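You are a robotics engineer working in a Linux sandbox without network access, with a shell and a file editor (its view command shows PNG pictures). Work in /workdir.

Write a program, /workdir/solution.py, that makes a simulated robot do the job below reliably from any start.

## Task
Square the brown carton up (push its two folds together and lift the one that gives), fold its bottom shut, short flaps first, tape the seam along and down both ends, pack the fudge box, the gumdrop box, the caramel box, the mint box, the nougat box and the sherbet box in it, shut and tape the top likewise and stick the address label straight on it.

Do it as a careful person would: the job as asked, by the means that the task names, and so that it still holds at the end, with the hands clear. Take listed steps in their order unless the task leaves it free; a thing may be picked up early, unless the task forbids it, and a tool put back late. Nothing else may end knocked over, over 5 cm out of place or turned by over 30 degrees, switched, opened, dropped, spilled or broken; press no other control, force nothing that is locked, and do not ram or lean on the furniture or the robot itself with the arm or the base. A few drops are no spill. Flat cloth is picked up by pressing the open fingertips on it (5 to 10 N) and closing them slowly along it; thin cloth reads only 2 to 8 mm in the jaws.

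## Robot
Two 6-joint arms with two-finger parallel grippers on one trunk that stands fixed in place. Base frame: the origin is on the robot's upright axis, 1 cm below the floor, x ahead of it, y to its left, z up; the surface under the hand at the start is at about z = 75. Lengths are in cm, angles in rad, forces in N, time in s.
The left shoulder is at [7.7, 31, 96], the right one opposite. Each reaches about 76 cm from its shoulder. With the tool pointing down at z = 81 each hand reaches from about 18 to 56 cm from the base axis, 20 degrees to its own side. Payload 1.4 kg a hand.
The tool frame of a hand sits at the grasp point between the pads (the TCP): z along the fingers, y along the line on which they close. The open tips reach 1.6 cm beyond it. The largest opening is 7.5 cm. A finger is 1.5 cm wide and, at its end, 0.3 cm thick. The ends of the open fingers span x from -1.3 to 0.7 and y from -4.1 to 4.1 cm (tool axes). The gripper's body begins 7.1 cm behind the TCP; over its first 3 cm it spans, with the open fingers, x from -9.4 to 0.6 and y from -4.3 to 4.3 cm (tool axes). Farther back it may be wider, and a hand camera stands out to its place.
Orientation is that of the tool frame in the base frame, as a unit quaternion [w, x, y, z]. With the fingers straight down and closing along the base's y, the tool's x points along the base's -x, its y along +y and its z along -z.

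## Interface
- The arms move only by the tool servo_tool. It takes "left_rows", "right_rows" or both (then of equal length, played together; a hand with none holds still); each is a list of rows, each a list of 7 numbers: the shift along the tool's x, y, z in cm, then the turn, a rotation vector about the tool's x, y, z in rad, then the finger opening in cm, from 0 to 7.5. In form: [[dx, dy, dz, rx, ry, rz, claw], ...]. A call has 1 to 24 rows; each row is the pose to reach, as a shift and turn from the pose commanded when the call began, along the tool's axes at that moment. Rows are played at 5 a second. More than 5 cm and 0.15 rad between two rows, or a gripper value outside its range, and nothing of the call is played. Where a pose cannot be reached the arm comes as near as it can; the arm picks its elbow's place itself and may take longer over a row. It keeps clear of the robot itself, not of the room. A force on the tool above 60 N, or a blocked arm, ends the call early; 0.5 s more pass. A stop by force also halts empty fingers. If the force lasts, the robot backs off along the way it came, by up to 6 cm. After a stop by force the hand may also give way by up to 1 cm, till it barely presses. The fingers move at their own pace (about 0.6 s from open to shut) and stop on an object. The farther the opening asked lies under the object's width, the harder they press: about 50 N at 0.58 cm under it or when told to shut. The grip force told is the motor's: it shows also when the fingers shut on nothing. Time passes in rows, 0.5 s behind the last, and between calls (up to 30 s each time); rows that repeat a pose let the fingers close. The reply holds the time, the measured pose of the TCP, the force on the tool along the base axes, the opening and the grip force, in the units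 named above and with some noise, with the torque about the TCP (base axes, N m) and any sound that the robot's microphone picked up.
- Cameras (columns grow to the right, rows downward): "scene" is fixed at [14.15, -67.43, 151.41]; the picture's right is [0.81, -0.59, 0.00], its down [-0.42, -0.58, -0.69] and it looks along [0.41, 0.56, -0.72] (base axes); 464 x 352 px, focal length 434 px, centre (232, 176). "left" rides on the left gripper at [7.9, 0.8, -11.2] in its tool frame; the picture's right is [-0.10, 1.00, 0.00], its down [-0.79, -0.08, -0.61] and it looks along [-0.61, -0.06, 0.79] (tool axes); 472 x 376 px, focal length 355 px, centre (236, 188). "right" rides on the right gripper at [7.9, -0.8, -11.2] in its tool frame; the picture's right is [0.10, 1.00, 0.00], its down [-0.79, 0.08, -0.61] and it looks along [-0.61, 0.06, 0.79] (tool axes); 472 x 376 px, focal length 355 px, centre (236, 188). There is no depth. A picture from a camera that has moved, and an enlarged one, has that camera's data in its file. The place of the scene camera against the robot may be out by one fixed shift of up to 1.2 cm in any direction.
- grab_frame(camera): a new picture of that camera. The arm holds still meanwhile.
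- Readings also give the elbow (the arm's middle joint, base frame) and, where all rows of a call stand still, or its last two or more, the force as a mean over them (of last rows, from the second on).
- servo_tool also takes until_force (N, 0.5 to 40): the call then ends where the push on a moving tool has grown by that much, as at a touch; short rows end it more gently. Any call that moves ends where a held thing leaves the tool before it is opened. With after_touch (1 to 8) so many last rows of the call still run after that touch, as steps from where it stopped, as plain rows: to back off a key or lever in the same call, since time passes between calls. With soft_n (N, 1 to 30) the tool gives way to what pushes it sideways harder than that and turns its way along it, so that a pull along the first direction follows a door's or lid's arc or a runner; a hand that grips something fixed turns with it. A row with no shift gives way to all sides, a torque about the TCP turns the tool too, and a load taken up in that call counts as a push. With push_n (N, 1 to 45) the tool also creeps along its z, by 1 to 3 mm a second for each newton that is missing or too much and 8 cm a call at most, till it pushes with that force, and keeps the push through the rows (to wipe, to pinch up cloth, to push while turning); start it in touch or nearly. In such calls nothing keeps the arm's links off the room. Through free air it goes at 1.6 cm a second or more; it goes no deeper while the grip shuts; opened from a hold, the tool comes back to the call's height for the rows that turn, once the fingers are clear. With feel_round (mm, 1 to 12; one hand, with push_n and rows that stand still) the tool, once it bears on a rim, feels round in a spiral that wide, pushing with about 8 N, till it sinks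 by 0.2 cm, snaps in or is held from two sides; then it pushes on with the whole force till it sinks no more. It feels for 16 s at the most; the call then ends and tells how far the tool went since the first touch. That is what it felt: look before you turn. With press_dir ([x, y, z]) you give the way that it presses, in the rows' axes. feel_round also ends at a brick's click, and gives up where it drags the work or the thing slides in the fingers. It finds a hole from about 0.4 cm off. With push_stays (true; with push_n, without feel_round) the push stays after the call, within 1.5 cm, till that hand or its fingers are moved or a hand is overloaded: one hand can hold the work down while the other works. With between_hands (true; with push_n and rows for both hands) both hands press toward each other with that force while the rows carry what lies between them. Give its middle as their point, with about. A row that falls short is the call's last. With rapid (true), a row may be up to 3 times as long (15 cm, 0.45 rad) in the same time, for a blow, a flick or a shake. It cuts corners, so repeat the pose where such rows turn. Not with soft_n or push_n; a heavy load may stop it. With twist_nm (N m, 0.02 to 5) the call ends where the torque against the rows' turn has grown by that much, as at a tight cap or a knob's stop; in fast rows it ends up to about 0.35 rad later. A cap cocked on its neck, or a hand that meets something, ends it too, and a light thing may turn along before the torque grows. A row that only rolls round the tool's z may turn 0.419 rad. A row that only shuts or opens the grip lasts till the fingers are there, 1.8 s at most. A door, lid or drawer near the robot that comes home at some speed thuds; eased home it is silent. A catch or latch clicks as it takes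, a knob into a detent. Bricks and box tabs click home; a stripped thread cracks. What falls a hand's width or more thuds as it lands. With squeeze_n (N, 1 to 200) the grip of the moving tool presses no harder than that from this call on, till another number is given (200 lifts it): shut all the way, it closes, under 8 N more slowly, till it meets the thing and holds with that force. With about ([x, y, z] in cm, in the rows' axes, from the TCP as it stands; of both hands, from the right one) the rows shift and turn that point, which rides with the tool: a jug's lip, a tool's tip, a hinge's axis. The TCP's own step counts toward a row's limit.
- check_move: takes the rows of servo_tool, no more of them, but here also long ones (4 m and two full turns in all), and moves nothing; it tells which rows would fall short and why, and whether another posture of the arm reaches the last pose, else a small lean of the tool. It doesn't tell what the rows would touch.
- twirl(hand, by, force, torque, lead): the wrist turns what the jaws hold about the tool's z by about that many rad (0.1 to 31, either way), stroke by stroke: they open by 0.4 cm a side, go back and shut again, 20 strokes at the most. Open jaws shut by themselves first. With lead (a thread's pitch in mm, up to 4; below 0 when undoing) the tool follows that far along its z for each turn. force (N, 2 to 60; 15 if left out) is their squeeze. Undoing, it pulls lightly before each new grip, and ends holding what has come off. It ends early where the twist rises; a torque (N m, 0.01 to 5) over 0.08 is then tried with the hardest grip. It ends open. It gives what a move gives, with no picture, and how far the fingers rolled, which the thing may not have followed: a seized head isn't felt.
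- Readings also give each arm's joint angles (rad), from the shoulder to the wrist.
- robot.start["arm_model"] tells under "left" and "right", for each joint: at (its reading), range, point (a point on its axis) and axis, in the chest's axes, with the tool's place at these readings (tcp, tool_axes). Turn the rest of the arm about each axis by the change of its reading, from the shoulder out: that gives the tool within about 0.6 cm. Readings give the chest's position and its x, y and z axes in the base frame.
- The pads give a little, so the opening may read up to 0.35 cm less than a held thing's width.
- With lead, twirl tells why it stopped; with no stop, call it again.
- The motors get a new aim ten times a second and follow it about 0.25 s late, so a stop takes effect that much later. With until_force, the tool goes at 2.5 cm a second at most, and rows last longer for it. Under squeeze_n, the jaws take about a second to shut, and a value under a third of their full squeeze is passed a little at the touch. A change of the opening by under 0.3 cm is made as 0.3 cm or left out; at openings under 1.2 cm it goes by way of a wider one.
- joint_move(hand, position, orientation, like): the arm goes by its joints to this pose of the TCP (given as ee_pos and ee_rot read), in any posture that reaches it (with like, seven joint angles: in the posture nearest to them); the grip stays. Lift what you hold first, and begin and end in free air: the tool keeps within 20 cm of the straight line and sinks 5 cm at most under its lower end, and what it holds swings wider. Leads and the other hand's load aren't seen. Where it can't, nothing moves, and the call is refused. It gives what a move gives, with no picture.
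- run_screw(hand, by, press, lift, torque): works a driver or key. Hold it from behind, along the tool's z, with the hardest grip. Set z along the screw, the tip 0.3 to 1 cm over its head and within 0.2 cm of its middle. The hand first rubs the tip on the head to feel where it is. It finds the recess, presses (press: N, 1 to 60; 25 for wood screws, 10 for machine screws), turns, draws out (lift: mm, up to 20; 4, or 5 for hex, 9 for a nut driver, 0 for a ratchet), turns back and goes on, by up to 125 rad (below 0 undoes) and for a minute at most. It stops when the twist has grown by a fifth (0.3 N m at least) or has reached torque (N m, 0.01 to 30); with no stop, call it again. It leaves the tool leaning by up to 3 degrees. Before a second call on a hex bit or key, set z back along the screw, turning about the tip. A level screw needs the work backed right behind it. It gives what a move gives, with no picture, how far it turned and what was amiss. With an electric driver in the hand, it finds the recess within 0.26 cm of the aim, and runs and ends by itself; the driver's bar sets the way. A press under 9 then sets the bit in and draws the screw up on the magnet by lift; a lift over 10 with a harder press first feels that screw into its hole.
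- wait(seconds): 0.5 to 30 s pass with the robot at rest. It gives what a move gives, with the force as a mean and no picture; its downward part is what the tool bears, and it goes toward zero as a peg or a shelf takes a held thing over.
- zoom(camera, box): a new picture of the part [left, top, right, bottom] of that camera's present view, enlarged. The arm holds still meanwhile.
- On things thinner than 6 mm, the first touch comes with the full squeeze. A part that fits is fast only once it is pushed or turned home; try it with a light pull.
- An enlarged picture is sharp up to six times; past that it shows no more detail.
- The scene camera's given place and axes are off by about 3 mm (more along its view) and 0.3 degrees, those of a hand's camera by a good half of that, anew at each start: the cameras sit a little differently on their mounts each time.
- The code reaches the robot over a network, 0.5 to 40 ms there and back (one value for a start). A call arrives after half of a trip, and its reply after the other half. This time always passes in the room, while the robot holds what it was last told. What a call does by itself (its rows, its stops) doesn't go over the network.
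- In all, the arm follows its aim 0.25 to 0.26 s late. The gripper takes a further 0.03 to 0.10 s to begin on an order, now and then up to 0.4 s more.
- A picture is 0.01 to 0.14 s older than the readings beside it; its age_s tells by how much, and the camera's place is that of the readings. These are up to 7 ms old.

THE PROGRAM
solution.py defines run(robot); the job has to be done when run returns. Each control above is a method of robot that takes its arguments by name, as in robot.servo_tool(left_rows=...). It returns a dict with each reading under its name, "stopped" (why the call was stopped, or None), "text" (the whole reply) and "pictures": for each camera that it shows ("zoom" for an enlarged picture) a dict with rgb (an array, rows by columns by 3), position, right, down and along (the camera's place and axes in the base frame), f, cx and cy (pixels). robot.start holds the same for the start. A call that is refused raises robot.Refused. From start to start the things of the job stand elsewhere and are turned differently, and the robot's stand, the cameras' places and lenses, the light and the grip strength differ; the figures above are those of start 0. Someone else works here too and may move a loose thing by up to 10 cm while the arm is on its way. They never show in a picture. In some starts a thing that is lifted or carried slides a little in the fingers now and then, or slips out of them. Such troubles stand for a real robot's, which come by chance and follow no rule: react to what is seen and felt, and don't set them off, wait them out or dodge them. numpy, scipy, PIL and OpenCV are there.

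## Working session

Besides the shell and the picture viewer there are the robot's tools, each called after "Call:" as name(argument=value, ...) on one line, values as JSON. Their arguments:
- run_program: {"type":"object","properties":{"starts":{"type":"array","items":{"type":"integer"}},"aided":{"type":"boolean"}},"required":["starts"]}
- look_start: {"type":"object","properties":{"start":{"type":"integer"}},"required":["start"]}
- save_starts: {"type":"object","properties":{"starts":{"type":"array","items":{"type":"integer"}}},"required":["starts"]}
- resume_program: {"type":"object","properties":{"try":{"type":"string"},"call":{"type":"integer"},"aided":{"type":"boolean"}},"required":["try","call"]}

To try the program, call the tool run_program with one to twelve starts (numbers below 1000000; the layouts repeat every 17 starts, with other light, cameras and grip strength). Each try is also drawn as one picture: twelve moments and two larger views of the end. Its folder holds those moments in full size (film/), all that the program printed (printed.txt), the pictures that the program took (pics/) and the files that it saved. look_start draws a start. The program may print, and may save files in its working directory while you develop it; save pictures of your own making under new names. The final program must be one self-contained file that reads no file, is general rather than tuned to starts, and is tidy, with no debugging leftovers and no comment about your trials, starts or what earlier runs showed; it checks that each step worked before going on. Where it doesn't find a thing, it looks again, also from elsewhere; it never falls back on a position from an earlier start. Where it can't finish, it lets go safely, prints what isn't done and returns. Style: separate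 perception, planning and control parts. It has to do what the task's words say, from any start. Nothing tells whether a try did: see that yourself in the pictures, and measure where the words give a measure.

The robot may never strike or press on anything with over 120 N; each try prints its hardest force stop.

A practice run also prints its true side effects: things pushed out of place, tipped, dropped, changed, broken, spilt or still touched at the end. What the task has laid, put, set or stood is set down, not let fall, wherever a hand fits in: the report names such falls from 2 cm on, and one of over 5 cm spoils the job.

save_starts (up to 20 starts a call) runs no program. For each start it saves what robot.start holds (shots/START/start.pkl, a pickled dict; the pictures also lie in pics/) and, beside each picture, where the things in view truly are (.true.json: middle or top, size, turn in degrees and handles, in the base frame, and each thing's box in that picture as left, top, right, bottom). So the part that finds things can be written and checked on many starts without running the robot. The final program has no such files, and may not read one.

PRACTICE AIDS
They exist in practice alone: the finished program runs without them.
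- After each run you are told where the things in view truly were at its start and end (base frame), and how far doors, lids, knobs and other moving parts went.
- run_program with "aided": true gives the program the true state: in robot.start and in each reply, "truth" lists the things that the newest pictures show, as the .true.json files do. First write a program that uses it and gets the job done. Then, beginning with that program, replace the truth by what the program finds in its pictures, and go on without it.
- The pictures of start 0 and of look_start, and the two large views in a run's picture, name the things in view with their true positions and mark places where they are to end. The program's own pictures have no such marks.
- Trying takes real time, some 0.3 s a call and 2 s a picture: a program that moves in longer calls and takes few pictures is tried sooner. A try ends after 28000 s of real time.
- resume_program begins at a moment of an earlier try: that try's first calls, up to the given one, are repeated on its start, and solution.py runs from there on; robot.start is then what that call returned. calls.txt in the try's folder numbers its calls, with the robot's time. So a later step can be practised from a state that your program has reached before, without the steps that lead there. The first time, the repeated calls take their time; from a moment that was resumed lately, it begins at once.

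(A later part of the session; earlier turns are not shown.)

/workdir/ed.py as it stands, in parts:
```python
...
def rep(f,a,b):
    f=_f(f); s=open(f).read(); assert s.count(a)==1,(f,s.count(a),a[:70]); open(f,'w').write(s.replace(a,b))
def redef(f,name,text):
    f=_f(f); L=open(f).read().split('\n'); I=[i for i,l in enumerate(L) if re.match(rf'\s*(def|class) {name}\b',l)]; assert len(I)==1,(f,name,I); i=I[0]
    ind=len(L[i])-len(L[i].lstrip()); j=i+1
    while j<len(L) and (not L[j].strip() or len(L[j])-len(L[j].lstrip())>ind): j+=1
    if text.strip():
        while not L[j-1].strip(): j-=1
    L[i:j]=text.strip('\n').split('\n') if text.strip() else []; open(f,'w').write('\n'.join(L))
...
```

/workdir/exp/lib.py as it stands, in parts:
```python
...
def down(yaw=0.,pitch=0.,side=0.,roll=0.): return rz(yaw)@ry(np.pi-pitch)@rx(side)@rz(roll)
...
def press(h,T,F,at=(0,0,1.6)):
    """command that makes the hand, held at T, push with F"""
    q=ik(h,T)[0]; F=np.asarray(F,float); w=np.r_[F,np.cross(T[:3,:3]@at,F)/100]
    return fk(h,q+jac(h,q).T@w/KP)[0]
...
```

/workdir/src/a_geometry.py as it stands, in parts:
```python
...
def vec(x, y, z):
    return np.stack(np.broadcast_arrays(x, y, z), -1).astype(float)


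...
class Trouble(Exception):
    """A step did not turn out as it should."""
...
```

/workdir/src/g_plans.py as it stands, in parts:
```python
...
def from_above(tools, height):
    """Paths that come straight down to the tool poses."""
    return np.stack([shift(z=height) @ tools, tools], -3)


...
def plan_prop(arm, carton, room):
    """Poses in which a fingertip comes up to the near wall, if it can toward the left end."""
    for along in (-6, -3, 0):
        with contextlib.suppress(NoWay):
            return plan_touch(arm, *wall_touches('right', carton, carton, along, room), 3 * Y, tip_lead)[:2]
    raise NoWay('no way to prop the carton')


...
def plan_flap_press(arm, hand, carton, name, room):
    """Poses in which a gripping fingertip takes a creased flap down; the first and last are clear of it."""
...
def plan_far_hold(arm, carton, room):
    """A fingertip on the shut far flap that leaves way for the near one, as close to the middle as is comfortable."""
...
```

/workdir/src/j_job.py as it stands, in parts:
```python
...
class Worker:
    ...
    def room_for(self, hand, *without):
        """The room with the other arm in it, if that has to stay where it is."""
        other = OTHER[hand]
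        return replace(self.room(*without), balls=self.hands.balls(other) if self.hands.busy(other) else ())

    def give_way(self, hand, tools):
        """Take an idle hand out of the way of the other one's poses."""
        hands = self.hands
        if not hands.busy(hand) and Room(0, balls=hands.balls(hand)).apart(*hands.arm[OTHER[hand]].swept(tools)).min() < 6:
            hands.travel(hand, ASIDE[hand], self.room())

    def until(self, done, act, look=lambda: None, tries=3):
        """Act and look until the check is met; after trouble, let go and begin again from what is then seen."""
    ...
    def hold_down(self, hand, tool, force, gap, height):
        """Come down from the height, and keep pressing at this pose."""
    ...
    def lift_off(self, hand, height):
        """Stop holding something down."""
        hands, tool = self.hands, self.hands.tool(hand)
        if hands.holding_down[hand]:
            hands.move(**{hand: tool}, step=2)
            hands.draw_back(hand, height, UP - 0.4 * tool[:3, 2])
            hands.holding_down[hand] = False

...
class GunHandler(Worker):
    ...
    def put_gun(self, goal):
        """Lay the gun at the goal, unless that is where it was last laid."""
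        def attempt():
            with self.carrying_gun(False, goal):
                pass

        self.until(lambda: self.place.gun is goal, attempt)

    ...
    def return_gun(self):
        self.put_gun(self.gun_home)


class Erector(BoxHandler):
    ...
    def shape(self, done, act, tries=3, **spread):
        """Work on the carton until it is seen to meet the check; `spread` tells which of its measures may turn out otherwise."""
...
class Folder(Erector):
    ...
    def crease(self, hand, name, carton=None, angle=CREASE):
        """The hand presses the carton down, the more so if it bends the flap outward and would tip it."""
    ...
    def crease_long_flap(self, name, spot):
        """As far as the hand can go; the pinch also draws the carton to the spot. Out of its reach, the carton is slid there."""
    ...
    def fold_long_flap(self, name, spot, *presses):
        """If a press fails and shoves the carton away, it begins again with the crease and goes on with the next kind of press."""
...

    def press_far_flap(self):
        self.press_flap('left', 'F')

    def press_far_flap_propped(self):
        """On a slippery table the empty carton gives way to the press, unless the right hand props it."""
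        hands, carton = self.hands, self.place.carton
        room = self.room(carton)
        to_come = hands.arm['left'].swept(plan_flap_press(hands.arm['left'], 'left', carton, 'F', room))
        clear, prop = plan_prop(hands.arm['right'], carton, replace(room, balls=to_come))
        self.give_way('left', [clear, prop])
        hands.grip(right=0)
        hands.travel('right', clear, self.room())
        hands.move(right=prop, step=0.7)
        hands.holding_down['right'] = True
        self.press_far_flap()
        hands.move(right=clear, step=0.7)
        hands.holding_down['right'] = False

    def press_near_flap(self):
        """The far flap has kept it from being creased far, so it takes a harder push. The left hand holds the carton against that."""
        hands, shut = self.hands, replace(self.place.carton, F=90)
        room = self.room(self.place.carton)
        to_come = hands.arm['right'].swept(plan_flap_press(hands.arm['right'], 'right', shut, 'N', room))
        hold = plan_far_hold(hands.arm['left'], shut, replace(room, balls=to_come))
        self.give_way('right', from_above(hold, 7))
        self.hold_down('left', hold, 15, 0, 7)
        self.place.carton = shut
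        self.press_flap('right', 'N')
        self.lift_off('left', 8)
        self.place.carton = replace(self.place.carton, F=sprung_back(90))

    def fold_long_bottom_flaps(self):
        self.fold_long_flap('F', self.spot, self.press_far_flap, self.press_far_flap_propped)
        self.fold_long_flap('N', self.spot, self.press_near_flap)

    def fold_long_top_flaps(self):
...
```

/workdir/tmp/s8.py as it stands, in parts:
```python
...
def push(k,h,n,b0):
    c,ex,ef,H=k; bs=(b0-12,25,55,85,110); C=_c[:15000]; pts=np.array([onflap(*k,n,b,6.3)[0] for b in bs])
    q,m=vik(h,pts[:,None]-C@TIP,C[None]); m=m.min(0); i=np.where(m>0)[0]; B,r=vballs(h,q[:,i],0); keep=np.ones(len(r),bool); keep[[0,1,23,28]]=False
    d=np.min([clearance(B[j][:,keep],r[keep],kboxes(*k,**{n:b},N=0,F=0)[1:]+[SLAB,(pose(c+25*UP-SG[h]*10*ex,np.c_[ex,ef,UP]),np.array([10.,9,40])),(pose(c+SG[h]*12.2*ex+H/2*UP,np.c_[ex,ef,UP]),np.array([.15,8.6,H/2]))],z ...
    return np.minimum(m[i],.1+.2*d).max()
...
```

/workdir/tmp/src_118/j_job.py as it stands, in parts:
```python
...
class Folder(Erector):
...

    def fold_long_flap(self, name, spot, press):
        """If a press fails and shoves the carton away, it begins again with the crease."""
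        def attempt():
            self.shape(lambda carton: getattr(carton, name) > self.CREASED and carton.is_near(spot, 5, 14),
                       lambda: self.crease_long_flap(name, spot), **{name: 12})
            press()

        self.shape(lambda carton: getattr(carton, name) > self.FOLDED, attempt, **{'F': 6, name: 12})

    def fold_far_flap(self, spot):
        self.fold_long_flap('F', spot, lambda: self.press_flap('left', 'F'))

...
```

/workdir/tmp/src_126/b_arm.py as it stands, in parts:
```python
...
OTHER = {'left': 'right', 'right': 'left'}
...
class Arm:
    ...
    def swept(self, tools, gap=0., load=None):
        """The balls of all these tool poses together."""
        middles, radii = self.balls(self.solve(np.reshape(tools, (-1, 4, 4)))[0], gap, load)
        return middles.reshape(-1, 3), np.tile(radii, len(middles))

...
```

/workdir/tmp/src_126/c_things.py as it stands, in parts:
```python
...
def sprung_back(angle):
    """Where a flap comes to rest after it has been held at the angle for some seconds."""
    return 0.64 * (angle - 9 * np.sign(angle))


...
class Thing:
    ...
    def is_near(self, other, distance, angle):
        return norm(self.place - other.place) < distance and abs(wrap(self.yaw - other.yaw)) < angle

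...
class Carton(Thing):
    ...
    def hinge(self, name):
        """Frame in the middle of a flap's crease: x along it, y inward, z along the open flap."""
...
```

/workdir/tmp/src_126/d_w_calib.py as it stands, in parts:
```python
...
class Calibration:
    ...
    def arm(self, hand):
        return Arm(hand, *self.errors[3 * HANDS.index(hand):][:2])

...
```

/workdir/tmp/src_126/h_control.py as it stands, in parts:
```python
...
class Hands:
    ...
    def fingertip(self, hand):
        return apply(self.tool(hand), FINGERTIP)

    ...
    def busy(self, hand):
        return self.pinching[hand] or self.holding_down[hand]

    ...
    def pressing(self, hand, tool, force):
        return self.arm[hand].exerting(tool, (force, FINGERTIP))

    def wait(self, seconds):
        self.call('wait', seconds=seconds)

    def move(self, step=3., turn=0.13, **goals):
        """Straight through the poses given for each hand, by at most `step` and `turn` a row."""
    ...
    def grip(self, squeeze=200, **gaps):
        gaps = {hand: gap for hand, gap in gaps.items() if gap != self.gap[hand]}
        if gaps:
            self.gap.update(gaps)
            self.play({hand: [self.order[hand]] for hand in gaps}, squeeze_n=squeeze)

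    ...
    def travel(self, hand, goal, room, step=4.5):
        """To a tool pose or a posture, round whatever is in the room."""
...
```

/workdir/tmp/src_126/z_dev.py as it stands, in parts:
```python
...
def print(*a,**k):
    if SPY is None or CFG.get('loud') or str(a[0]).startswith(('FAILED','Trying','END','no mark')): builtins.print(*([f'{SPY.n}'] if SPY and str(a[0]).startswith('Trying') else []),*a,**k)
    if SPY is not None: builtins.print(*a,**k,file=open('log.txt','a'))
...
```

```bash
cd /workdir && grep -v "let_go\|draw_back\|sync" runs/129_start241/log.txt | grep -A90 "^#5" | grep -v "take_flap\|unpinch\|crease:8\|hold_down:5" | cut -c1-190 | head -60
```

```text
#5 fold the short @340 6s
   346 . crease:6 | l tip -7.9 2.4 19.9 lag -0.5 0.2 -2.2 F -0 1 6 g0.3/54
  356 see(41.6,-7.1,-40) c88 N-7 R95 F45 L99 | T(41.6,-7.1,-40) t0 c88 bb43 fb-7 lb99 rb93
   360 . press_flap:8 | l tip -3.4 2.6 12.7 lag 0.1 0.2 0.3 F -3 -0 0 g0.0/42
   362 . press_flap:10 | l tip 0.3 1.1 26.7 lag -0.0 -0.0 -0.0 F -1 0 -3 g0.0/41
  374 see(35.7,-12.8,-38) c88 N-7 R94 F45 L98 | T(35.9,-12.8,-38) t0 c88 bb43 fb-7 lb99 rb93
   381 . crease:6 | l tip -8.3 -2.4 20.1 lag -0.7 -0.1 -2.8 F 1 -0 4 g0.3/54
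  391 see(42.8,-5.7,-41) c87 N42 R94 F45 L98 | T(42.9,-5.9,-41) t0 c88 bb42 fb42 lb99 rb93
   395 . hold_down:8 | l tip -6.9 4.7 11.5 lag 0.2 -0.0 0.1 F -1 -1 0 g0.0/41
   398 . press_flap:8 | l tip -6.9 4.7 11.5 lag 0.2 -0.1 0.1 F 0 1 0 g0.0/41 | r tip 2.3 -3.8 16.6 lag -0.3 -1.4 -1.5 F 2 1 8 g0.0/37
   400 . press_flap:10 | l tip -6.9 4.7 11.5 lag 0.2 -0.1 0.1 F -1 -1 1 g0.0/41 | r tip 2.4 -1.0 26.7 lag 0.1 -0.0 -0.0 F -1 -4 -3 g0.0/37
   401 . lift_off:4 | l tip -7.0 4.8 11.4 lag 0.1 -0.1 0.0 F 0 1 1 g0.0/41
  410 see(40.4,-9.7,-33) c88 N42 R94 F40 L98 | T(40.6,-9.7,-32) t0 c88 bb37 fb42 lb99 rb93
   415 . hold_down:8 | l tip -8.4 6.4 11.9 lag 0.1 -0.0 0.1 F -2 0 1 g0.0/38
   418 . press_flap:8 | l tip -8.4 6.4 11.9 lag 0.1 -0.1 0.1 F 0 -0 1 g0.0/37 | r tip 1.7 -3.9 16.7 lag -0.3 -0.8 -1.0 F 0 1 8 g0.0/41
   420 . press_flap:10 | l tip -8.4 6.4 11.9 lag 0.1 -0.0 0.1 F -0 0 0 g0.0/37 | r tip 2.6 -1.1 26.6 lag 0.1 0.0 0.1 F -2 -5 -3 g0.0/42
   421 . lift_off:4 | l tip -8.5 6.4 11.8 lag 0.1 -0.0 0.1 F 0 -0 1 g0.0/37
  429 see(38.8,-14.0,-26) c88 N43 R94 F43 L98 | T(39.0,-13.8,-25) t0 c88 bb40 fb42 lb99 rb93
   435 . crease:6 | l tip -8.3 -2.0 20.6 lag -0.7 0.1 -2.3 F -0 -1 5 g0.3/54
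  445 see(43.6,-4.7,-44) c87 N39 R94 F43 L98 | T(43.6,-4.8,-44) t0 c88 bb40 fb42 lb99 rb93
   449 . hold_down:8 | l tip -5.7 4.9 10.9 lag 0.1 0.1 -0.0 F 1 0 1 g0.0/40
   453 . press_flap:8 | l tip -5.8 4.9 10.9 lag 0.1 0.1 0.0 F 1 0 1 g0.0/40 | r tip 0.9 -2.3 18.0 lag 0.1 -2.9 -3.6 F 1 0 13 g0.0/37
   455 . press_flap:10 | l tip -5.8 4.9 10.9 lag 0.1 0.1 0.0 F 0 -0 1 g0.0/39 | r tip 2.5 -1.1 26.5 lag 0.1 0.1 0.1 F 0 -2 -2 g0.0/37
   456 . lift_off:4 | l tip -6.0 4.8 10.7 lag 0.2 0.0 0.2 F -1 0 -0 g0.0/40
  464 see(41.2,-8.7,-41) c88 N43 R94 F40 L98 | T(41.2,-8.5,-40) t0 c88 bb39 fb42 lb99 rb93
   469 . hold_down:8 | l tip -7.2 5.1 11.2 lag 0.1 0.2 0.1 F -3 -1 0 g0.0/41
   472 . press_flap:8 | l tip -7.3 5.2 11.1 lag 0.2 0.2 0.2 F -1 -0 2 g0.0/41 | r tip 2.1 -3.8 16.8 lag -0.3 -1.1 -1.2 F 2 2 8 g0.0/37
   474 . press_flap:10 | l tip -7.3 5.2 11.1 lag 0.2 0.2 0.2 F -2 -1 1 g0.0/42 | r tip 2.6 -1.1 26.6 lag 0.0 0.0 0.1 F -1 -4 -2 g0.0/37
   475 . lift_off:4 | l tip -7.4 5.1 10.9 lag 0.2 0.1 0.2 F 1 -1 -0 g0.0/42
  483 see(38.1,-12.6,-31) c88 N43 R94 F43 L98 | T(38.2,-12.5,-30) t0 c88 bb40 fb42 lb99 rb93
FAILED fold the long bottom flaps 483 Trouble('it did not work in several tries') until:2481 < shape:2809 < fold_long_flap:3224 < fold_long_bottom_flaps:3259 < run:3738
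   484 end T(38.2,-12.5,-30) t0 c88 bb40 fb42 lb99 rb93
```

```bash
cd /workdir && grep -v "let_go\|draw_back\|sync" runs/129_start233/log.txt | grep -A24 "^#18" | cut -c1-190; echo; grep -v "let_go\|draw_back\|sync" runs/129_start242/log.txt | grep -A22 "^#20" | cut -c1-190; grep -v "let_go\|draw_back\|sync" runs/129_start242/log.txt | grep -B14 "^#1 " | cut -c1-190; awk '/^class GunHandler/,/^class Erector/' src/j_job.py
```

```text
#18 fold the long  @1133 5s
   1138 . take_between_tips:11 | l tip -8.6 9.2 6.3 lag 0.2 -0.4 0.5 F 1 4 -1 g0.0/39 | r tip 8.6 -9.0 6.7 lag -0.1 0.2 0.1 F -0 -2 1 g0.0/39
   1139 . shift_standing:6 | l tip -9.6 7.7 6.6 lag 0.1 -0.4 0.3 F 2 5 -3 g0.0/40 | r tip 9.2 -7.6 6.4 lag 0.0 0.2 0.5 F -1 -1 1 g0.0/40
   1140 . shift_standing:9 | l tip -8.7 8.9 6.5 lag 0.1 -0.5 0.3 F 1 4 -1 g0.0/39 | r tip 8.6 -8.8 6.5 lag -0.0 0.1 0.3 F -2 -2 0 g0.0/40
   1141 . shift_standing:10 | l tip -8.6 11.8 6.6 lag -0.0 -0.2 0.2 F -2 -3 0 g0.0/39 | r tip 8.9 -11.6 6.5 lag 0.1 -0.1 0.3 F 0 2 -3 g0.0/40
  1148 see(43.6,-7.9,-36) c90 N53 R103 F53 L90 | T(43.7,-7.8,-37) t0 c89 bt52 ft53 lt91 rt88
   1156 . take_gun:16 | r tip 16.5 -60.5 5.4 lag 0.2 -0.1 0.1 F -2 2 1 g7.5/0
   1158 . take_gun:19 | r tip 16.8 -60.7 0.5 lag 0.1 -0.0 0.1 F -0 0 2 g7.5/0
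   1160 . take_gun:23 | r tip 17.1 -60.2 10.7 lag 0.5 0.4 1.4 F -1 1 -5 g2.2/51
   1169 seen [inf inf inf] gun centre [-1.5  1.5 -7. ] handle [ 6.   1.4 -1.9] roller [18.3 -0.3  7.7]  T(43.7,-7.8,-37) t0 c89 bt52 ft53 lt91 rt88
   1176 . lay_gun:3 | r tip 21.4 -58.5 7.6 lag -4.8 -1.9 -7.0 F -5 0 16 g1.5/51
   [1177] stopped in row 1 (right hand): the force on the tool passed its limit at 60 N (the readings are from after the stop); the commanded pose is 
Trying again: a move was cut short (stopped in row 1 (right hand): the force on the tool passed its limit at 60 N (the readings are from after the stop); the commanded pose is now the measur
   1184 . lay_gun:3 | r tip 18.4 -60.6 3.5 lag -1.5 -0.0 -2.9 F -2 1 12 g6.0/0
   1185 . lay_gun:6 | r tip 17.0 -60.3 9.5 lag -0.1 -0.3 0.0 F -1 0 -2 g6.0/0
Trying again: the tape gun does not hang as it should
  1196 see(43.5,-8.0,-37) c90 N52 R103 F55 L90 | T(43.7,-7.8,-37) t0 c89 bt52 ft53 lt91 rt88
   1200 . take_between_tips:11 | l tip -0.1 9.2 6.6 lag 0.1 -0.4 0.2 F 4 3 -2 g0.0/39 | r tip -0.0 -8.9 6.7 lag 0.0 0.0 0.1 F 0 -2 2 g0.0/39
   1201 . shift_standing:6 | l tip 0.3 10.8 6.6 lag -1.4 -4.1 1.0 F -1 7 0 g0.0/39 | r tip -0.1 -6.8 6.8 lag 1.1 1.2 0.8 F -1 -11 2 g0.0/38
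   1202 . shift_standing:9 | l tip -0.0 8.8 6.6 lag -1.5 -4.1 1.0 F -2 6 1 g0.0/39 | r tip -0.1 -8.8 6.6 lag 1.3 1.2 0.9 F -2 -11 2 g0.0/39
   1203 . shift_standing:10 | l tip -0.1 11.9 6.6 lag 0.1 0.0 0.1 F -3 -5 1 g0.0/40 | r tip 0.2 -11.7 6.6 lag 0.2 0.0 0.2 F 1 1 -2 g0.0/39
  1210 see(45.0,-6.3,-38) c90 N52 R103 F55 L90 | T(45.1,-6.3,-39) t0 c89 bt52 ft53 lt91 rt88
   1223 . take_gun:16 | r tip 24.9 -62.0 5.6 lag 0.1 0.1 -0.1 F 2 -1 1 g7.5/0
   1225 . take_gun:19 | r tip 25.1 -62.0 0.4 lag 0.0 0.2 0.1 F -0 0 1 g7.5/0
   1227 . take_gun:23 | r tip 25.0 -62.0 10.1 lag 0.7 0.3 1.7 F -1 0 -6 g2.2/51

#20 stick the labe @1212 5s
   1219 . take_gun:16 | r tip 29.7 -50.3 5.5 lag 0.2 0.2 0.1 F 1 1 2 g7.5/0
   1221 . take_gun:19 | r tip 29.8 -50.1 0.6 lag 0.2 0.1 -0.0 F 0 -0 2 g7.5/0
   1223 . take_gun:23 | r tip 29.7 -49.8 10.1 lag 0.8 0.1 1.7 F 1 1 -6 g2.2/57
   1225 . lay_gun:3 | r tip 32.2 -45.3 2.5 lag -3.8 -0.6 -2.2 F -1 1 6 g2.2/57
   1227 . lay_gun:6 | r tip 28.2 -45.7 9.3 lag 0.2 -0.1 0.3 F 2 0 -0 g6.0/0
#21 put the tape g @1227 1s
#22 take the hands @1229 0s
END  T(44.2,-7.5,-41) t0 c89 bt90 ft90 lt95 label [ 0.1 -3.9  5.3] 1.5 [85.1, 85.2] gun (array([ 4.2, -1.5,  0. ]), -3.0)
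#0 look over the  @72 26s
   84 . take_gun:16 | r tip 43.4 -1.9 5.4 lag -0.0 -0.0 0.1 F -2 -1 1 g7.5/0
   86 . take_gun:19 | r tip 43.3 -2.0 0.8 lag -0.0 0.1 -0.1 F -0 -0 4 g7.5/0
   88 . take_gun:23 | r tip 43.3 -1.8 10.0 lag 0.4 0.9 1.9 F -1 -1 -6 g2.2/57
   90 . lay_gun:3 | r tip 47.7 -5.4 0.8 lag -0.2 0.2 -0.3 F -1 -2 2 g2.2/56
   92 . lay_gun:6 | r tip 47.3 -5.5 9.5 lag 0.2 0.3 0.0 F -0 0 -2 g6.0/0
#1 lay the tape g @92 2s
class GunHandler(Worker):
    """Takes up the tape gun and lays it down."""
    grasp = gun_home = gun_rest = None

    def bearing_gun(self, gun_pose, force=np.zeros(3)):
        """The pose to aim at so that the sagging arm has the gun here and pushes with its roller."""
        in_tool = inverse(self.grasp)
        return self.hands.arm['right'].exerting(gun_pose @ self.grasp, (Gun.WEIGHT * UP, apply(in_tool, Gun.WEIGHT_AT)),
                                                (force, apply(in_tool, Gun.ROLLER)))

    def fetch_gun(self, goal):
        """Push the gun about until it can be taken to the goal."""
        arms, place, limits = self.hands.arm, self.place, iter((-0.6, -0.6, -1, -np.inf))

        def attempt():
            place.gun = self.nudge(*plan_gun_nudge(arms, place, goal))

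        self.until(lambda: rate_gun_grasps(arms['right'], self.room(place.gun), place.gun, goal)[-1].max() > next(limits),
                   attempt, self.eyes.look_at_gun)

    def take_gun(self, hanging, goal):
        hands, place = self.hands, self.place
        if not place.gun:
            self.rescue_gun(goal)
        hands.grip(right=OPEN)
        self.eyes.look_at_gun()
        if not hanging:
            self.fetch_gun(goal)
        elif not place.gun.is_near(goal, 3, 8):
            self.put_gun(goal)
            self.eyes.look_at_gun()
        gun = place.gun
        hands.grip(right=OPEN)
        self.grasp, pick = ((HANGING_GRASP, gun.own_frame @ HANGING_GRASP) if hanging
                            else plan_gun_grasp(hands.arm['right'], self.room(gun), gun, goal))
        hands.travel('right', shift(z=8) @ pick, self.room())
        hands.move(right=shift(z=5) @ pick)
        if not self.eyes.still_there(self.eyes.view('right'), gun, like_gun):
            raise Trouble('the tape gun has been moved')
        hands.move(right=pose(place_of(shift(z=5) @ pick - hands.tool('right'))) @ pick, step=1.5)
        hands.grip(right=0)
        if not 1.4 < hands.opening('right') < 2.8:
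            raise Trouble('the tape gun is not well in the hand')
        hands.move(right=[self.bearing_gun(shift(z=up) @ pick @ inverse(self.grasp)) for up in (1, 10)], step=1)
        hands.load['right'], self.place.gun = gun_load(self.grasp), None

    def lay_gun(self, gun):
        hands = self.hands
        hands.travel('right', self.bearing_gun(shift(z=10) @ gun.own_frame), self.room(), step=3)
        hands.move(right=[self.bearing_gun(shift(z=1) @ gun.own_frame), gun.own_frame @ self.grasp], step=1)
        hands.grip(right=6)
        hands.load['right'], self.place.gun = None, gun
        hands.move(right=shift(z=9) @ gun.own_frame @ self.grasp)

    @contextlib.contextmanager
    def carrying_gun(self, hanging, goal):
        """Take up the gun, and lay it at the goal afterwards, also after trouble."""
        self.persist(lambda: self.take_gun(hanging, goal))
        try:
            yield
            self.lay_gun(goal)
        except Trouble:
            self.let_go(['left'])
            self.until(lambda: self.place.gun, lambda: self.rescue_gun(goal), tries=4)
            raise

    def rescue_gun(self, goal):
        """Lay the gun down or, if it has slipped out, expect it under the hand."""
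        hands = self.hands
        if hands.holds('right'):
            if place_of(hands.tool('right'))[2] < self.place.table + 40:
                hands.draw_back('right', 8, UP)
            self.lay_gun(goal)
        else:
            hands.load['right'], self.place.gun = None, self.eyes.lose(goal.moved_to(hands.tool('right') @ inverse(self.grasp)))

    def put_gun(self, goal):
        """Lay the gun at the goal, unless that is where it was last laid."""
        def attempt():
            with self.carrying_gun(False, goal):
                pass

        self.until(lambda: self.place.gun is goal, attempt)

    def ready_gun(self):
        """Turn the gun aside so that it can be gripped for taping."""
        self.gun_home = self.eyes.look_at_gun()
        self.gun_rest = plan_gun_rest(self.hands.arm['right'], self.place, self.spot)
        self.put_gun(self.gun_rest)

    def return_gun(self):
        self.put_gun(self.gun_home)


class Erector(BoxHandler):
```

```bash
cd /workdir && cat > tmp/v2.py <<'EOF'
import re,glob,collections
D=collections.defaultdict(list)
for f in sorted(glob.glob('runs/12[0-9]_start*/log.txt')):
    stage=0
    for l in open(f):
        m=re.match(r'#(\d+)',l)
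        if m: stage=int(m[1])+1
        if 'press_flap:8' in l or 'hold_down:8' in l:
            ts=re.findall(r'\| (\w) tip (\S+) (\S+) (\S+) lag \S+ \S+ \S+ F \S+ \S+ (\S+)',l)
            kind='press' if 'press_flap' in l else 'hold'
            t=ts[0] if kind=='hold' or len(ts)==1 else None
            if t is None:
                t=ts[1] if abs(float(ts[0][4]))>=0 and float(ts[1][2])>-7 and not (stage==18 and abs(float(ts[1][1])-6)<1.5 and float(ts[1][4])<6) else ts[0]
            D[stage,kind,t[0]].append((float(t[3]),float(t[4]),f[5:17]))
for k in sorted(D):
    v=sorted(D[k]); print(k,len(v),'low',v[:7],'med',v[len(v)//2][:2],'high',v[-4:])
EOF
python3 tmp/v2.py; ./show plan_prop; ./show plan_far_hold; ./show plan_flap_press; grep -n "hold_down(" src/*.py; grep -n "self.slips" src/*.py; ./show is_near
```

```text
(6, 'hold', 'l') 54 low [(10.9, 1.0, '129_start241'), (11.2, 0.0, '129_start241'), (11.5, 0.0, '129_start241'), (11.9, 1.0, '129_start241'), (18.0, 14.0, '122_start199'), (18.1, 15.0, '129_start236'), (18.2, 15.0, '122_start196')] med (18.5, 16.0) high [(18.7, 18.0, '126_start225'), (18.8, 16.0, '123_start173'), (18.8, 17.0, '126_start227'), (18.9, 16.0, '122_start173')]
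(6, 'press', 'l') 53 low [(12.2, -0.0, '122_start171'), (12.6, 1.0, '126_start171'), (12.7, 0.0, '129_start241'), (18.2, 13.0, '122_start199'), (18.3, 12.0, '129_start236'), (18.3, 13.0, '129_start242'), (18.3, 14.0, '129_start232')] med (18.6, 14.0) high [(18.9, 16.0, '122_start197'), (19.0, 16.0, '129_start237'), (19.1, 13.0, '122_start173'), (19.1, 15.0, '123_start173')]
(6, 'press', 'r') 54 low [(16.6, 8.0, '129_start241'), (16.7, 8.0, '129_start241'), (16.8, 8.0, '129_start241'), (18.0, 13.0, '129_start241'), (18.3, 12.0, '122_start200'), (18.3, 13.0, '125_start217'), (18.4, 11.0, '123_start202')] med (18.6, 13.0) high [(18.7, 15.0, '125_start215'), (18.7, 15.0, '126_start222'), (18.8, 14.0, '126_start206'), (18.9, 14.0, '126_start225')]
(7, 'hold', 'l') 102 low [(17.9, 19.0, '122_start196'), (18.0, 18.0, '129_start232'), (18.0, 19.0, '122_start199'), (18.0, 19.0, '129_start242'), (18.0, 20.0, '126_start214'), (18.0, 20.0, '126_start226'), (18.1, 18.0, '129_start234')] med (18.5, 19.0) high [(18.9, 20.0, '126_start227'), (19.0, 18.0, '122_start142'), (19.0, 18.0, '126_start222'), (19.0, 21.0, '129_start237')]
(18, 'hold', 'l') 46 low [(9.7, 13.0, '129_start236'), (9.7, 13.0, '129_start242'), (9.7, 14.0, '122_start199'), (9.8, 15.0, '123_start203'), (9.8, 16.0, '129_start232'), (9.8, 16.0, '129_start234'), (9.8, 17.0, '123_start202')] med (10.0, 16.0) high [(10.4, 19.0, '122_start142'), (10.4, 19.0, '123_start173'), (10.5, 18.0, '129_start239'), (10.5, 19.0, '126_start222')]
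(18, 'press', 'l') 42 low [(9.8, 13.0, '123_start203'), (9.9, 12.0, '129_start242'), (10.1, 12.0, '123_start194'), (10.2, 13.0, '123_start204'), (10.2, 14.0, '122_start199'), (10.2, 14.0, '123_start205'), (10.2, 14.0, '126_start171')] med (10.4, 16.0) high [(10.6, 16.0, '129_start240'), (10.6, 17.0, '129_start237'), (10.7, 15.0, '126_start227'), (10.7, 16.0, '129_start239')]
(18, 'press', 'r') 48 low [(9.8, 8.0, '129_start242'), (9.8, 11.0, '122_start200'), (9.9, 8.0, '123_start202'), (10.0, 6.0, '129_start232'), (10.0, 10.0, '123_start205'), (10.0, 11.0, '126_start217'), (10.0, 12.0, '122_start173')] med (10.1, 12.0) high [(10.4, 13.0, '122_start199'), (10.4, 13.0, '126_start206'), (10.7, 6.0, '123_start203'), (11.2, 11.0, '126_start228')]
(19, 'hold', 'l') 88 low [(9.7, 13.0, '122_start199'), (9.8, 12.0, '129_start236'), (9.8, 12.0, '129_start242'), (9.8, 13.0, '122_start196'), (9.8, 13.0, '126_start226'), (9.8, 14.0, '129_start232'), (9.9, 14.0, '123_start202')] med (10.2, 15.0) high [(10.5, 20.0, '129_start239'), (10.6, 19.0, '122_start173'), (10.6, 19.0, '125_start222'), (11.0, 15.0, '123_start188')]
(20, 'hold', 'l') 43 low [(9.8, 10.0, '122_start199'), (9.9, 8.0, '122_start196'), (9.9, 8.0, '126_start228'), (9.9, 9.0, '123_start209'), (9.9, 9.0, '129_start242'), (9.9, 11.0, '123_start203'), (9.9, 11.0, '126_start226')] med (10.2, 11.0) high [(10.6, 11.0, '122_start142'), (10.6, 11.0, '129_start239'), (10.6, 11.0, '129_start240'), (10.7, 12.0, '126_start227')]
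(20, 'hold', 'r') 43 low [(9.9, 10.0, '123_start173'), (9.9, 13.0, '129_start238'), (9.9, 14.0, '129_start242'), (10.0, 13.0, '122_start196'), (10.0, 13.0, '122_start200'), (10.0, 14.0, '123_start208'), (10.0, 15.0, '123_start202')] med (10.2, 13.0) high [(10.4, 15.0, '129_start240'), (10.4, 16.0, '123_start188'), (10.6, 14.0, '122_start199'), (10.6, 17.0, '126_start206')]
# g_plans.py
def plan_prop(arm, carton, room):
    """Poses in which a fingertip comes up to the near wall, if it can toward the left end."""
    for along in (-6, -3, 0):
        with contextlib.suppress(NoWay):
            return plan_touch(arm, *wall_touches('right', carton, carton, along, room), 3 * Y, tip_lead)[:2]
    raise NoWay('no way to prop the carton')
# g_plans.py
def plan_far_hold(arm, carton, room):
    """A fingertip on the shut far flap that leaves way for the near one, as close to the middle as is comfortable."""
    room = room.plus(carton.blocks()).plus(carton.sweep('N'), spare=1.2)
    alongs, holds, merits = (-1, -3, -5, -7, -9), {}, np.full(5, -np.inf)
    for index, along in enumerate(alongs):
        with contextlib.suppress(NoWay):
            holds[index] = hold = plan_hold(arm, carton.point(along, 4.2, carton.top), room, 15, 7)
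            merits[index] = rate_paths(arm, hold[None, None], room, 0, 4)[0] + min(tip_grip(hold, -UP), 0.25) + 0.03 * along
    return holds[best_of(merits, 'hold the far flap down')]
# g_plans.py
def plan_flap_press(arm, hand, carton, name, room):
    """Poses in which a gripping fingertip takes a creased flap down; the first and last are clear of it."""
    now = getattr(carton, name)
    stations = [(now - 12, 11), (now - 13, 7.3), *np.linspace((now - 3, 7), (90, 6.6), 5), (45, 11)]
    points = np.array([apply(carton.flap_frame(name, angle), [0, -CARD / 2, out]) for angle, out in stations])
    grip = np.minimum(*(tip_grip(ATTITUDES, carton.flap_frame(name, angle)[:3, 1]) for angle in (now, 80)))
    index, along = grid(np.flatnonzero(grip > 0.03), [0, 3, 6, 8.5] if hand == 'left' else [3, 6, 8.5])
    paths = fingertip_at(points + carton.way(SIDE[hand] * along, 0, 0)[:, None], ATTITUDES[index, None])
    comfort = rate_paths(arm, paths, room.plus(carton.blocks(name + 'LR')), 0, 4)
    plumb = -ATTITUDES[index, 2, 2]
    return paths[best_of(comfort + np.minimum(grip[index], 0.2) + 0.5 * plumb - 0.02 * along, 'press the flap down')]
src/j_job.py:63:    def hold_down(self, hand, tool, force, gap, height):
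src/j_job.py:813:        self.hold_down('left', hold, 15, 0, 7)
src/j_job.py:917:        self.hold_down('left', hold, 16, OPEN, 7)
src/j_job.py:948:        self.hold_down('left', plan_late_hold(hands.arm['left'], carton, room, force), force, 0, 4)
src/j_job.py:1068:        self.hold_down('left', fingertip_at(label.point(LABEL_PIN, 0, label.height), pin), 8, 0, 4)
src/j_job.py:1082:            self.hold_down(hand, hold, 11, 0, 4)
src/j_job.py:13:        self.tried, self.slips = collections.Counter(), collections.Counter()
src/j_job.py:123:        if not hands.grip_gently(hand, (box.width_in(pick), np.median(box.size)), GENTLE + np.clip(self.slips[name] - 1, 0.3, 2)):
src/j_job.py:125:        self.slips[name] += 1
src/j_job.py:142:            self.slips[name] -= 1
# c_things.py
    def is_near(self, other, distance, angle):
        return norm(self.place - other.place) < distance and abs(wrap(self.yaw - other.yaw)) < angle
```

```bash
cd /workdir && export PYTHONPATH=$PYTHONPATH:.:tmp OMP_NUM_THREADS=1 OPENBLAS_NUM_THREADS=1 && python - <<'EOF'
from ed import *
redef('j_','press_flap','''    def feel_shut(self, hand):
        """Is the fingertip at the height of a shut flap? If not, the carton has likely slid from under it."""
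        carton = self.place.carton
        shut = abs(self.hands.fingertip(hand)[2] - carton.table - carton.top) < 1.6
        self.slips['carton', carton.other_end_shut] += not shut
        return shut

    def press_flap(self, hand, name):
        """The fingertip grips, so it can press nearly plumb and hardly pushes the carton away. Tells whether the flap went down."""
        hands, carton = self.hands, self.place.carton
        hover, *tools, clear = plan_flap_press(hands.arm[hand], hand, carton, name, self.room_for(hand, carton))
        self.give_way(OTHER[hand], tools)
        hands.grip(**{hand: 0})
        hands.travel(hand, hover, self.room())
        forces = vec(0, [0, 0.5, 2.5, 2.5, 1.5, 0.5], [0, 0, -5, -7, -8, -10]) @ carton.hinge(name)[:3, :3].T
        hands.move(**{hand: [hands.pressing(hand, tool, force) for tool, force in zip(tools, forces)]}, step=0.8)
        hands.wait(6)
        shut = self.feel_shut(hand)
        hands.move(**{hand: [*tools[:-4:-1], clear]}, step=1.2)
        if shut:
            self.place.carton = replace(carton, **{name: sprung_back(90)})
        return shut
''')
redef('j_','fold_long_flap','''    def fold_long_flap(self, name, spot, press):
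        """If a press fails and shoves the carton away, it begins again with the crease."""
        felt = []

        def attempt():
            self.shape(lambda carton: getattr(carton, name) > self.CREASED and carton.is_near(spot, 5, 14),
                       lambda: self.crease_long_flap(name, spot), **{name: 12})
            felt.append(press())

        self.shape(lambda carton: any(felt) and getattr(carton, name) > self.FOLDED, attempt, 5, **{'F': 6, name: 12})
''')
redef('j_','press_far_flap','''    @contextlib.contextmanager
    def propping(self, tools):
        """Once the carton has slid, the right hand props it, if it can, while the left one goes through these poses."""
        hands, carton, poses = self.hands, self.place.carton, []
        if self.slips['carton', carton.other_end_shut] and not hands.busy('right'):
            with contextlib.suppress(NoWay):
                poses = list(plan_prop(hands.arm['right'], carton, replace(self.room(carton), balls=hands.arm['left'].swept(tools))))
        if poses:
            self.give_way('left', poses)
            hands.grip(right=0)
            hands.travel('right', poses[0], self.room())
            hands.move(right=poses[1], step=0.7)
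            hands.holding_down['right'] = True
        yield
        if poses:
            hands.move(right=poses[0], step=0.7)
            hands.holding_down['right'] = False

    def press_far_flap(self):
        carton = self.place.carton
        with self.propping(plan_flap_press(self.hands.arm['left'], 'left', carton, 'F', self.room_for('left', carton))):
            return self.press_flap('left', 'F')
''')
redef('j_','press_far_flap_propped','')
redef('j_','press_near_flap','''    def press_near_flap(self):
        """The far flap has kept it from being creased far, so it takes a harder push. The left hand holds the carton against that."""
        hands, shut = self.hands, replace(self.place.carton, F=90)
        room = self.room(self.place.carton)
        to_come = hands.arm['right'].swept(plan_flap_press(hands.arm['right'], 'right', shut, 'N', room))
        hold = plan_far_hold(hands.arm['left'], shut, replace(room, balls=to_come))
        self.give_way('right', from_above(hold, 7))
        with self.propping(from_above(hold, 7)):
            self.hold_down('left', hold, 15, 0, 7)
        if not self.feel_shut('left'):
            raise Trouble('the carton has slid from under the finger')
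        self.place.carton = shut
        pressed = self.press_flap('right', 'N')
        self.lift_off('left', 8)
        self.place.carton = replace(self.place.carton, F=sprung_back(90))
        return pressed
''')
rep('j_',"self.fold_long_flap('F', self.spot, self.press_far_flap, self.press_far_flap_propped)","self.fold_long_flap('F', self.spot, self.press_far_flap)")
redef('j_','return_gun','''    def return_gun(self):
        self.until(lambda: self.place.gun.is_near(self.gun_home, 3.5, 15), lambda: self.put_gun(self.gun_home), self.eyes.look_at_gun)
''')
EOF
./build; ./show look_at_gun; awk '/^class Taper/,/^class Labeller/' src/j_job.py; ls runs/129_start242/film
```

```text
# i_eyes.py
    def look_at_gun(self):
        gun = self.place.gun
        self.place.gun = self.look_for(gun, lambda reach, views: find_gun(gun, 1.4 * reach, 60 if reach < 10 else 180, views),
                                       ('right', 'right'), 10)
        return self.place.gun
class Taper(GunHandler, Erector):
    """Runs one strip of tape up the right end, along the seam and down the left end."""
    PRESS = 12.5
    SAG = 1.2           # the gun may hang so much too low from the arm's give alone

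    def roller(self):
        """The roller's place in the carton's frame, with heights counted from the shut flaps."""
        carton = self.place.carton
        return apply(inverse(carton.frame) @ self.hands.tool('right') @ inverse(self.grasp), Gun.ROLLER) - carton.top * UP

    def roller_aim(self, along, up, dip, push=0., press=0.):
        carton = self.place.carton
        return self.bearing_gun(pose(carton.way(*self.trim)) @ gun_on_seam(carton, along, carton.top + up, dip),
                                carton.way(push, 0, -press))

    def roll(self, *stations):
        """Lead the roller through the stations, then learn how far it has strayed from the seam."""
        self.hands.move(right=[self.roller_aim(*station) for station in stations], step=1, turn=0.08)
        self.trim[1] -= 0.5 * np.clip(self.roller()[1], -0.6, 0.6)

    def gun_room(self, stations):
        """The room for the left hand while the gun goes through the stations."""
        carton = self.place.carton
        tools = [self.roller_aim(*station[:count]) for station in stations for count in (3, 5)]
        return replace(self.room(carton), balls=self.hands.arm['right'].swept(tools, 2.2, self.hands.load['right']))

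    def tape_first_half(self):
        hands, carton, radius = self.hands, self.place.carton, Gun.ROLLER_RADIUS
        wall = carton.end + radius
        hold = plan_seam_hold(hands.arm['left'], carton, self.gun_room([(wall, radius, FIRST_DIP), (2, radius, FIRST_DIP)]))
        self.hold_down('left', hold, 16, OPEN, 7)
        self.place.carton = carton = replace(carton, N=90, F=90)
        self.roll((wall + 2, -TAB, FIRST_DIP))
        self.trim[2] = -0.7 * np.clip(self.roller()[2] + TAB, -1.5, 1.5)
        self.roll((wall + 1, -TAB, FIRST_DIP))
        self.roll((wall, -TAB, FIRST_DIP), (wall, -TAB, FIRST_DIP, -5.5))
        met = self.roller()[0]
        self.roll((wall, 1 - TAB, FIRST_DIP, -5.5, -1), (wall, -0.9, FIRST_DIP, -5.5, -1))
        edge = max(self.roller()[0], met - 0.4) - radius
        self.roll((wall, -0.7, FIRST_DIP, -2.5, -1), (wall, radius, FIRST_DIP, -2.5, -1))
        for up, push in ((0.3, -3), (0.6, -3.3), (1, -3.6), (1.6, -4)):
            if self.roller()[0] > edge + 0.1:
                self.roll((wall, radius + up, FIRST_DIP, push, -1))
        if self.roller()[0] > edge + 0.3:
            raise Trouble('the roller does not get over the edge')
        if self.roller()[0] < edge - 1.8:
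            self.roll((edge - 1, radius + 0.3, FIRST_DIP))
        along = min(self.roller()[0], edge - 0.4)
        self.roll((along, radius, FIRST_DIP, -0.7, self.PRESS))
        if self.roller()[2] < -2:
            raise Trouble('the roller has slipped off the edge')
        for along in np.linspace(along, 2, 3)[1:]:
            self.roll((along, radius, FIRST_DIP, -1.3, self.PRESS))
        self.lift_off('left', 4)

    def tape_second_half(self):
        hands, carton, radius = self.hands, self.place.carton, Gun.ROLLER_RADIUS
        wall, dip = carton.end + radius, plan_last_dip(hands.arm['right'], carton, self.grasp, self.room())
        stations = np.linspace((2, radius, FIRST_DIP), (0.6 - carton.end, radius, LAST_DIP), 5)
        room = self.gun_room([*stations, (-wall, -TAB, dip)]).plus(carton.blocks())
        force = 12 if carton.contents else 18
        self.hold_down('left', plan_late_hold(hands.arm['left'], carton, room, force), force, 0, 4)
        for station, press in zip(stations[1:-1], (self.PRESS, 11.5, 10.5)):
            self.roll((*station, -1, press))
        top = self.roller()[2] - radius
        self.roll((*stations[-1], -1, 9.5))
        self.roll((self.roller()[0], radius, LAST_DIP), (-wall - 0.5, radius, LAST_DIP))
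        self.roll((-wall - 0.5, top - 1.7, dip))
        self.roll((-wall, top - 1.7, dip, 5.5, 0.5))
        self.roll((-wall, top + 1 - TAB, dip + 1, 5.5, 1))
        self.roll((-wall, top - TAB, CUTTING_DIP, 5.5, 0.5))
        self.roll((-wall, top - TAB, CUTTING_DIP), (-wall - 3, top - TAB, CUTTING_DIP))
        self.roll((-wall - 4, 8, 70))
        self.lift_off('left', 7)

    def hang_gun(self, most_slip):
        """Bring the roller before the right end, allowing for what the gun is seen to have slipped in the fingers."""
        hands, before = self.hands, self.place.carton.end + 6
        hands.travel('right', self.roller_aim(before, 8, FIRST_DIP), self.room(), step=3)
        offset = self.eyes.look_at_roller(self.grasp)
        if norm(offset) > most_slip:
            raise Trouble('the tape gun does not hang as it should')
        if np.isfinite(offset).all():
            self.grasp = slipped(self.grasp, max(offset[0] - self.SAG, 0), 0.8 * offset[2])
        hands.travel('right', self.roller_aim(before, -TAB, FIRST_DIP), self.room(), step=3)

    def lay_strip(self, spot, most_slip):
        """Until the gun is laid down, the flaps count as raised: they spring back if the tape has not taken."""
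        hands, self.trim = self.hands, np.zeros(3)
        self.set_on_spot(spot)
        untaped = self.place.carton
        hands.travel('left', ASIDE['left'], self.room())
        with self.carrying_gun(True, self.gun_rest):
            self.hang_gun(most_slip)
            try:
                self.tape_first_half()
                self.tape_second_half()
                hands.travel('left', ASIDE['left'], self.room())
            finally:
                self.place.carton = untaped
        self.place.carton = replace(untaped, N=90, F=90)

    def tape(self):
        spot, slips = self.top_spot if self.place.carton.contents else self.spot, iter((2.2, 3, np.inf, np.inf, np.inf))
        self.shape(lambda carton: min(carton.N, carton.F) > 70 and self.eyes.look_at_tape(),
                   lambda: self.lay_strip(spot, next(slips)), 5, N=14, F=14)
        self.place.carton = replace(self.place.carton, N=90, F=90)
        self.put_gun(self.gun_rest)


class Labeller(Erector):
00_0s.png
01_49s.png
02_106s.png
03_206s.png
04_320s.png
05_496s.png
06_802s.png
07_997s.png
08_1232s.png
09_1516s.png
10_1869s.png
11_2227s.png
```

View /workdir/runs/129_start242/film.png

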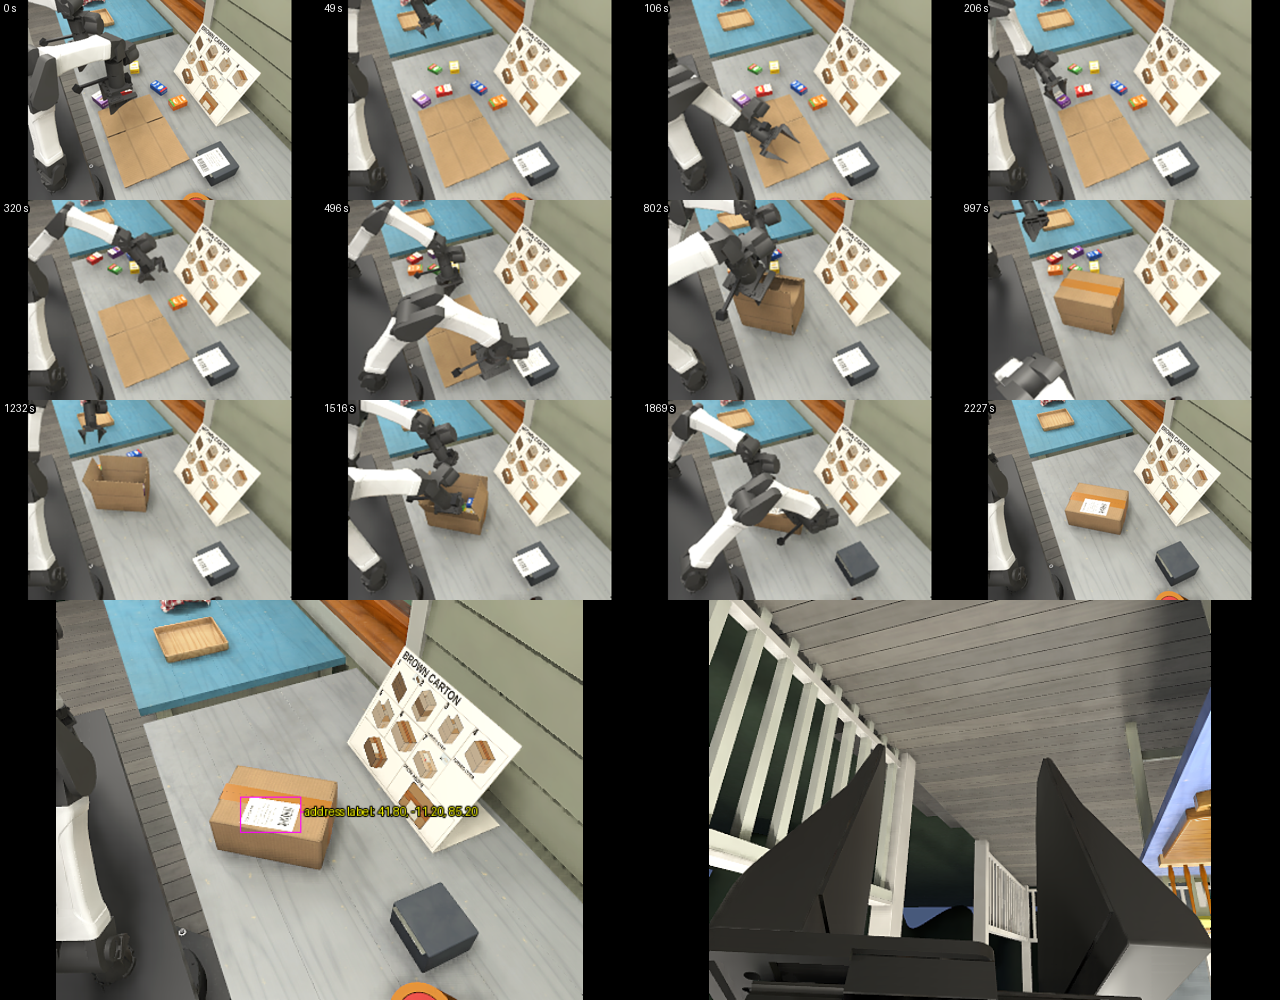

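```bash
cd /workdir && for f in runs/12[2-9]_start*/log.txt; do grep -H "lay_gun:3" $f; done | awk '{ if ($13*$13+$14*$14+$15*$15 > 2.2 || $12*$12+$13*$13+$14*$14>2.2) print }' | cut -c1-150 | head -30; grep -h "^END" runs/12[2-9]_start*/log.txt | sed 's/.*gun//' | tr '\n' ' '; ./show look_for
```

```text
runs/129_start233/log.txt:   1176 . lay_gun:3 | r tip 21.4 -58.5 7.6 lag -4.8 -1.9 -7.0 F -5 0 16 g1.5/51
runs/129_start233/log.txt:   1184 . lay_gun:3 | r tip 18.4 -60.6 3.5 lag -1.5 -0.0 -2.9 F -2 1 12 g6.0/0
runs/129_start234/log.txt:   88 . lay_gun:3 | r tip 46.4 -3.6 2.4 lag -1.0 -3.1 -1.9 F -1 -2 10 g2.2/58
runs/129_start242/log.txt:   1225 . lay_gun:3 | r tip 32.2 -45.3 2.5 lag -3.8 -0.6 -2.2 F -1 1 6 g2.2/57
 (array([0.4, 0.2, 0. ]), 3.0)  (array([ 1.8, -0.3,  0. ]), -1.0)  (array([0.1, 0.3, 0. ]), 3.0)  (array([0.2, 0.3, 0. ]), 0.0)  (array([0.4, 0. , 0. ]), 2.0)  (array([1.3, 0.2, 0. ]), 1.0)  (array([ 0.3, -0.1,  0. ]), 2.0)  (array([-0.4,  0.2,  0. ]), 1.0)  (array([0.4, 0.2, 0. ]), -1.0)  (array([-0.3,  0.1,  0. ]), 0.0)  (array([0.4, 0.2, 0. ]), 3.0)  (array([1.1, 0.1, 0. ]), -2.0)  (array([ 0.6, -0.3,  0. ]), 1.0)  (array([0.1, 0.2, 0. ]), 1.0)  (array([0.4, 0. , 0. ]), 2.0)  (array([0.5, 0.1, 0. ]), 0.0)  (array([-0.2,  0.5,  0. ]), 3.0)  (array([0.6, 0. , 0. ]), 3.0)  (array([0.1, 0. , 0. ]), 0.0)  (array([ 0.5, -0.1,  0. ]), 1.0)  (array([0.3, 0.2, 0. ]), 0.0)  (array([0.3, 0.3, 0. ]), 0.0)  (array([0.3, 0.3, 0. ]), 1.0)  (array([0.7, 0.2, 0. ]), 0.0)  (array([0.2, 0.3, 0. ]), 0.0)  (array([0.3, 0. , 0. ]), 1.0)  (array([ 0.2, -0.1,  0. ]), 2.0)  (array([0.5, 0.3, 0. ]), -1.0)  (array([0.6, 0.1, 0. ]), 2.0)  (array([0. , 0.2, 0. ]), 2.0)  (array([0.1, 0.1, 0. ]), 3.0)  (array([0.5, 0.2, 0. ]), -1.0)  (array([ 2. , -0.6,  0. ]), 2.0)  (array([ 1.6, -0.2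,  0. ]), 2.0)  (array([0.1, 0.5, 0. ]), 2.0)  (array([0.8, 0.1, 0. ]), -1.0)  (array([0.2, 0.2, 0. ]), 1.0)  (array([0.2, 0.2, 0. ]), 2.0)  (array([-0.4,  0.3,  0. ]), 1.0)  (array([-0.3,  0.2,  0. ]), 0.0)  (array([0.7, 0.1, 0. ]), -1.0)  (array([ 1.4, -0.7,  0. ]), 1.0)  (array([ 4.2, -1.5,  0. ]), -3.0) # i_eyes.py
    def look_for(self, thing, find, hands, height):
        """Find a thing again from two sides. If it is not where it was, search farther afield, with idle arms out of the way."""
        middle, views = thing.faces().reshape(-1, 3).mean(0), []
        for reach, distances in ((4, (18, 30)), (13, (28, 45)), (26, (38, 58)))[thing in self.fallen:]:
            for hand in HANDS:
                if reach > 10 and hand not in hands and not self.hands.busy(hand):
                    self.hands.travel(hand, REST[hand], room_of(self.place))
            for hand in hands:
                views += self.glance(hand, middle, np.add(distances, height), views, steepness=30)
            found = find(reach, [view.beside(self.place.carton) for view in views + [self.close_up(middle, 20 + height + 2 * reach)]])
            if found:
                return found
        raise Trouble(f'the {type(thing).__name__.lower()} is not to be seen')
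```

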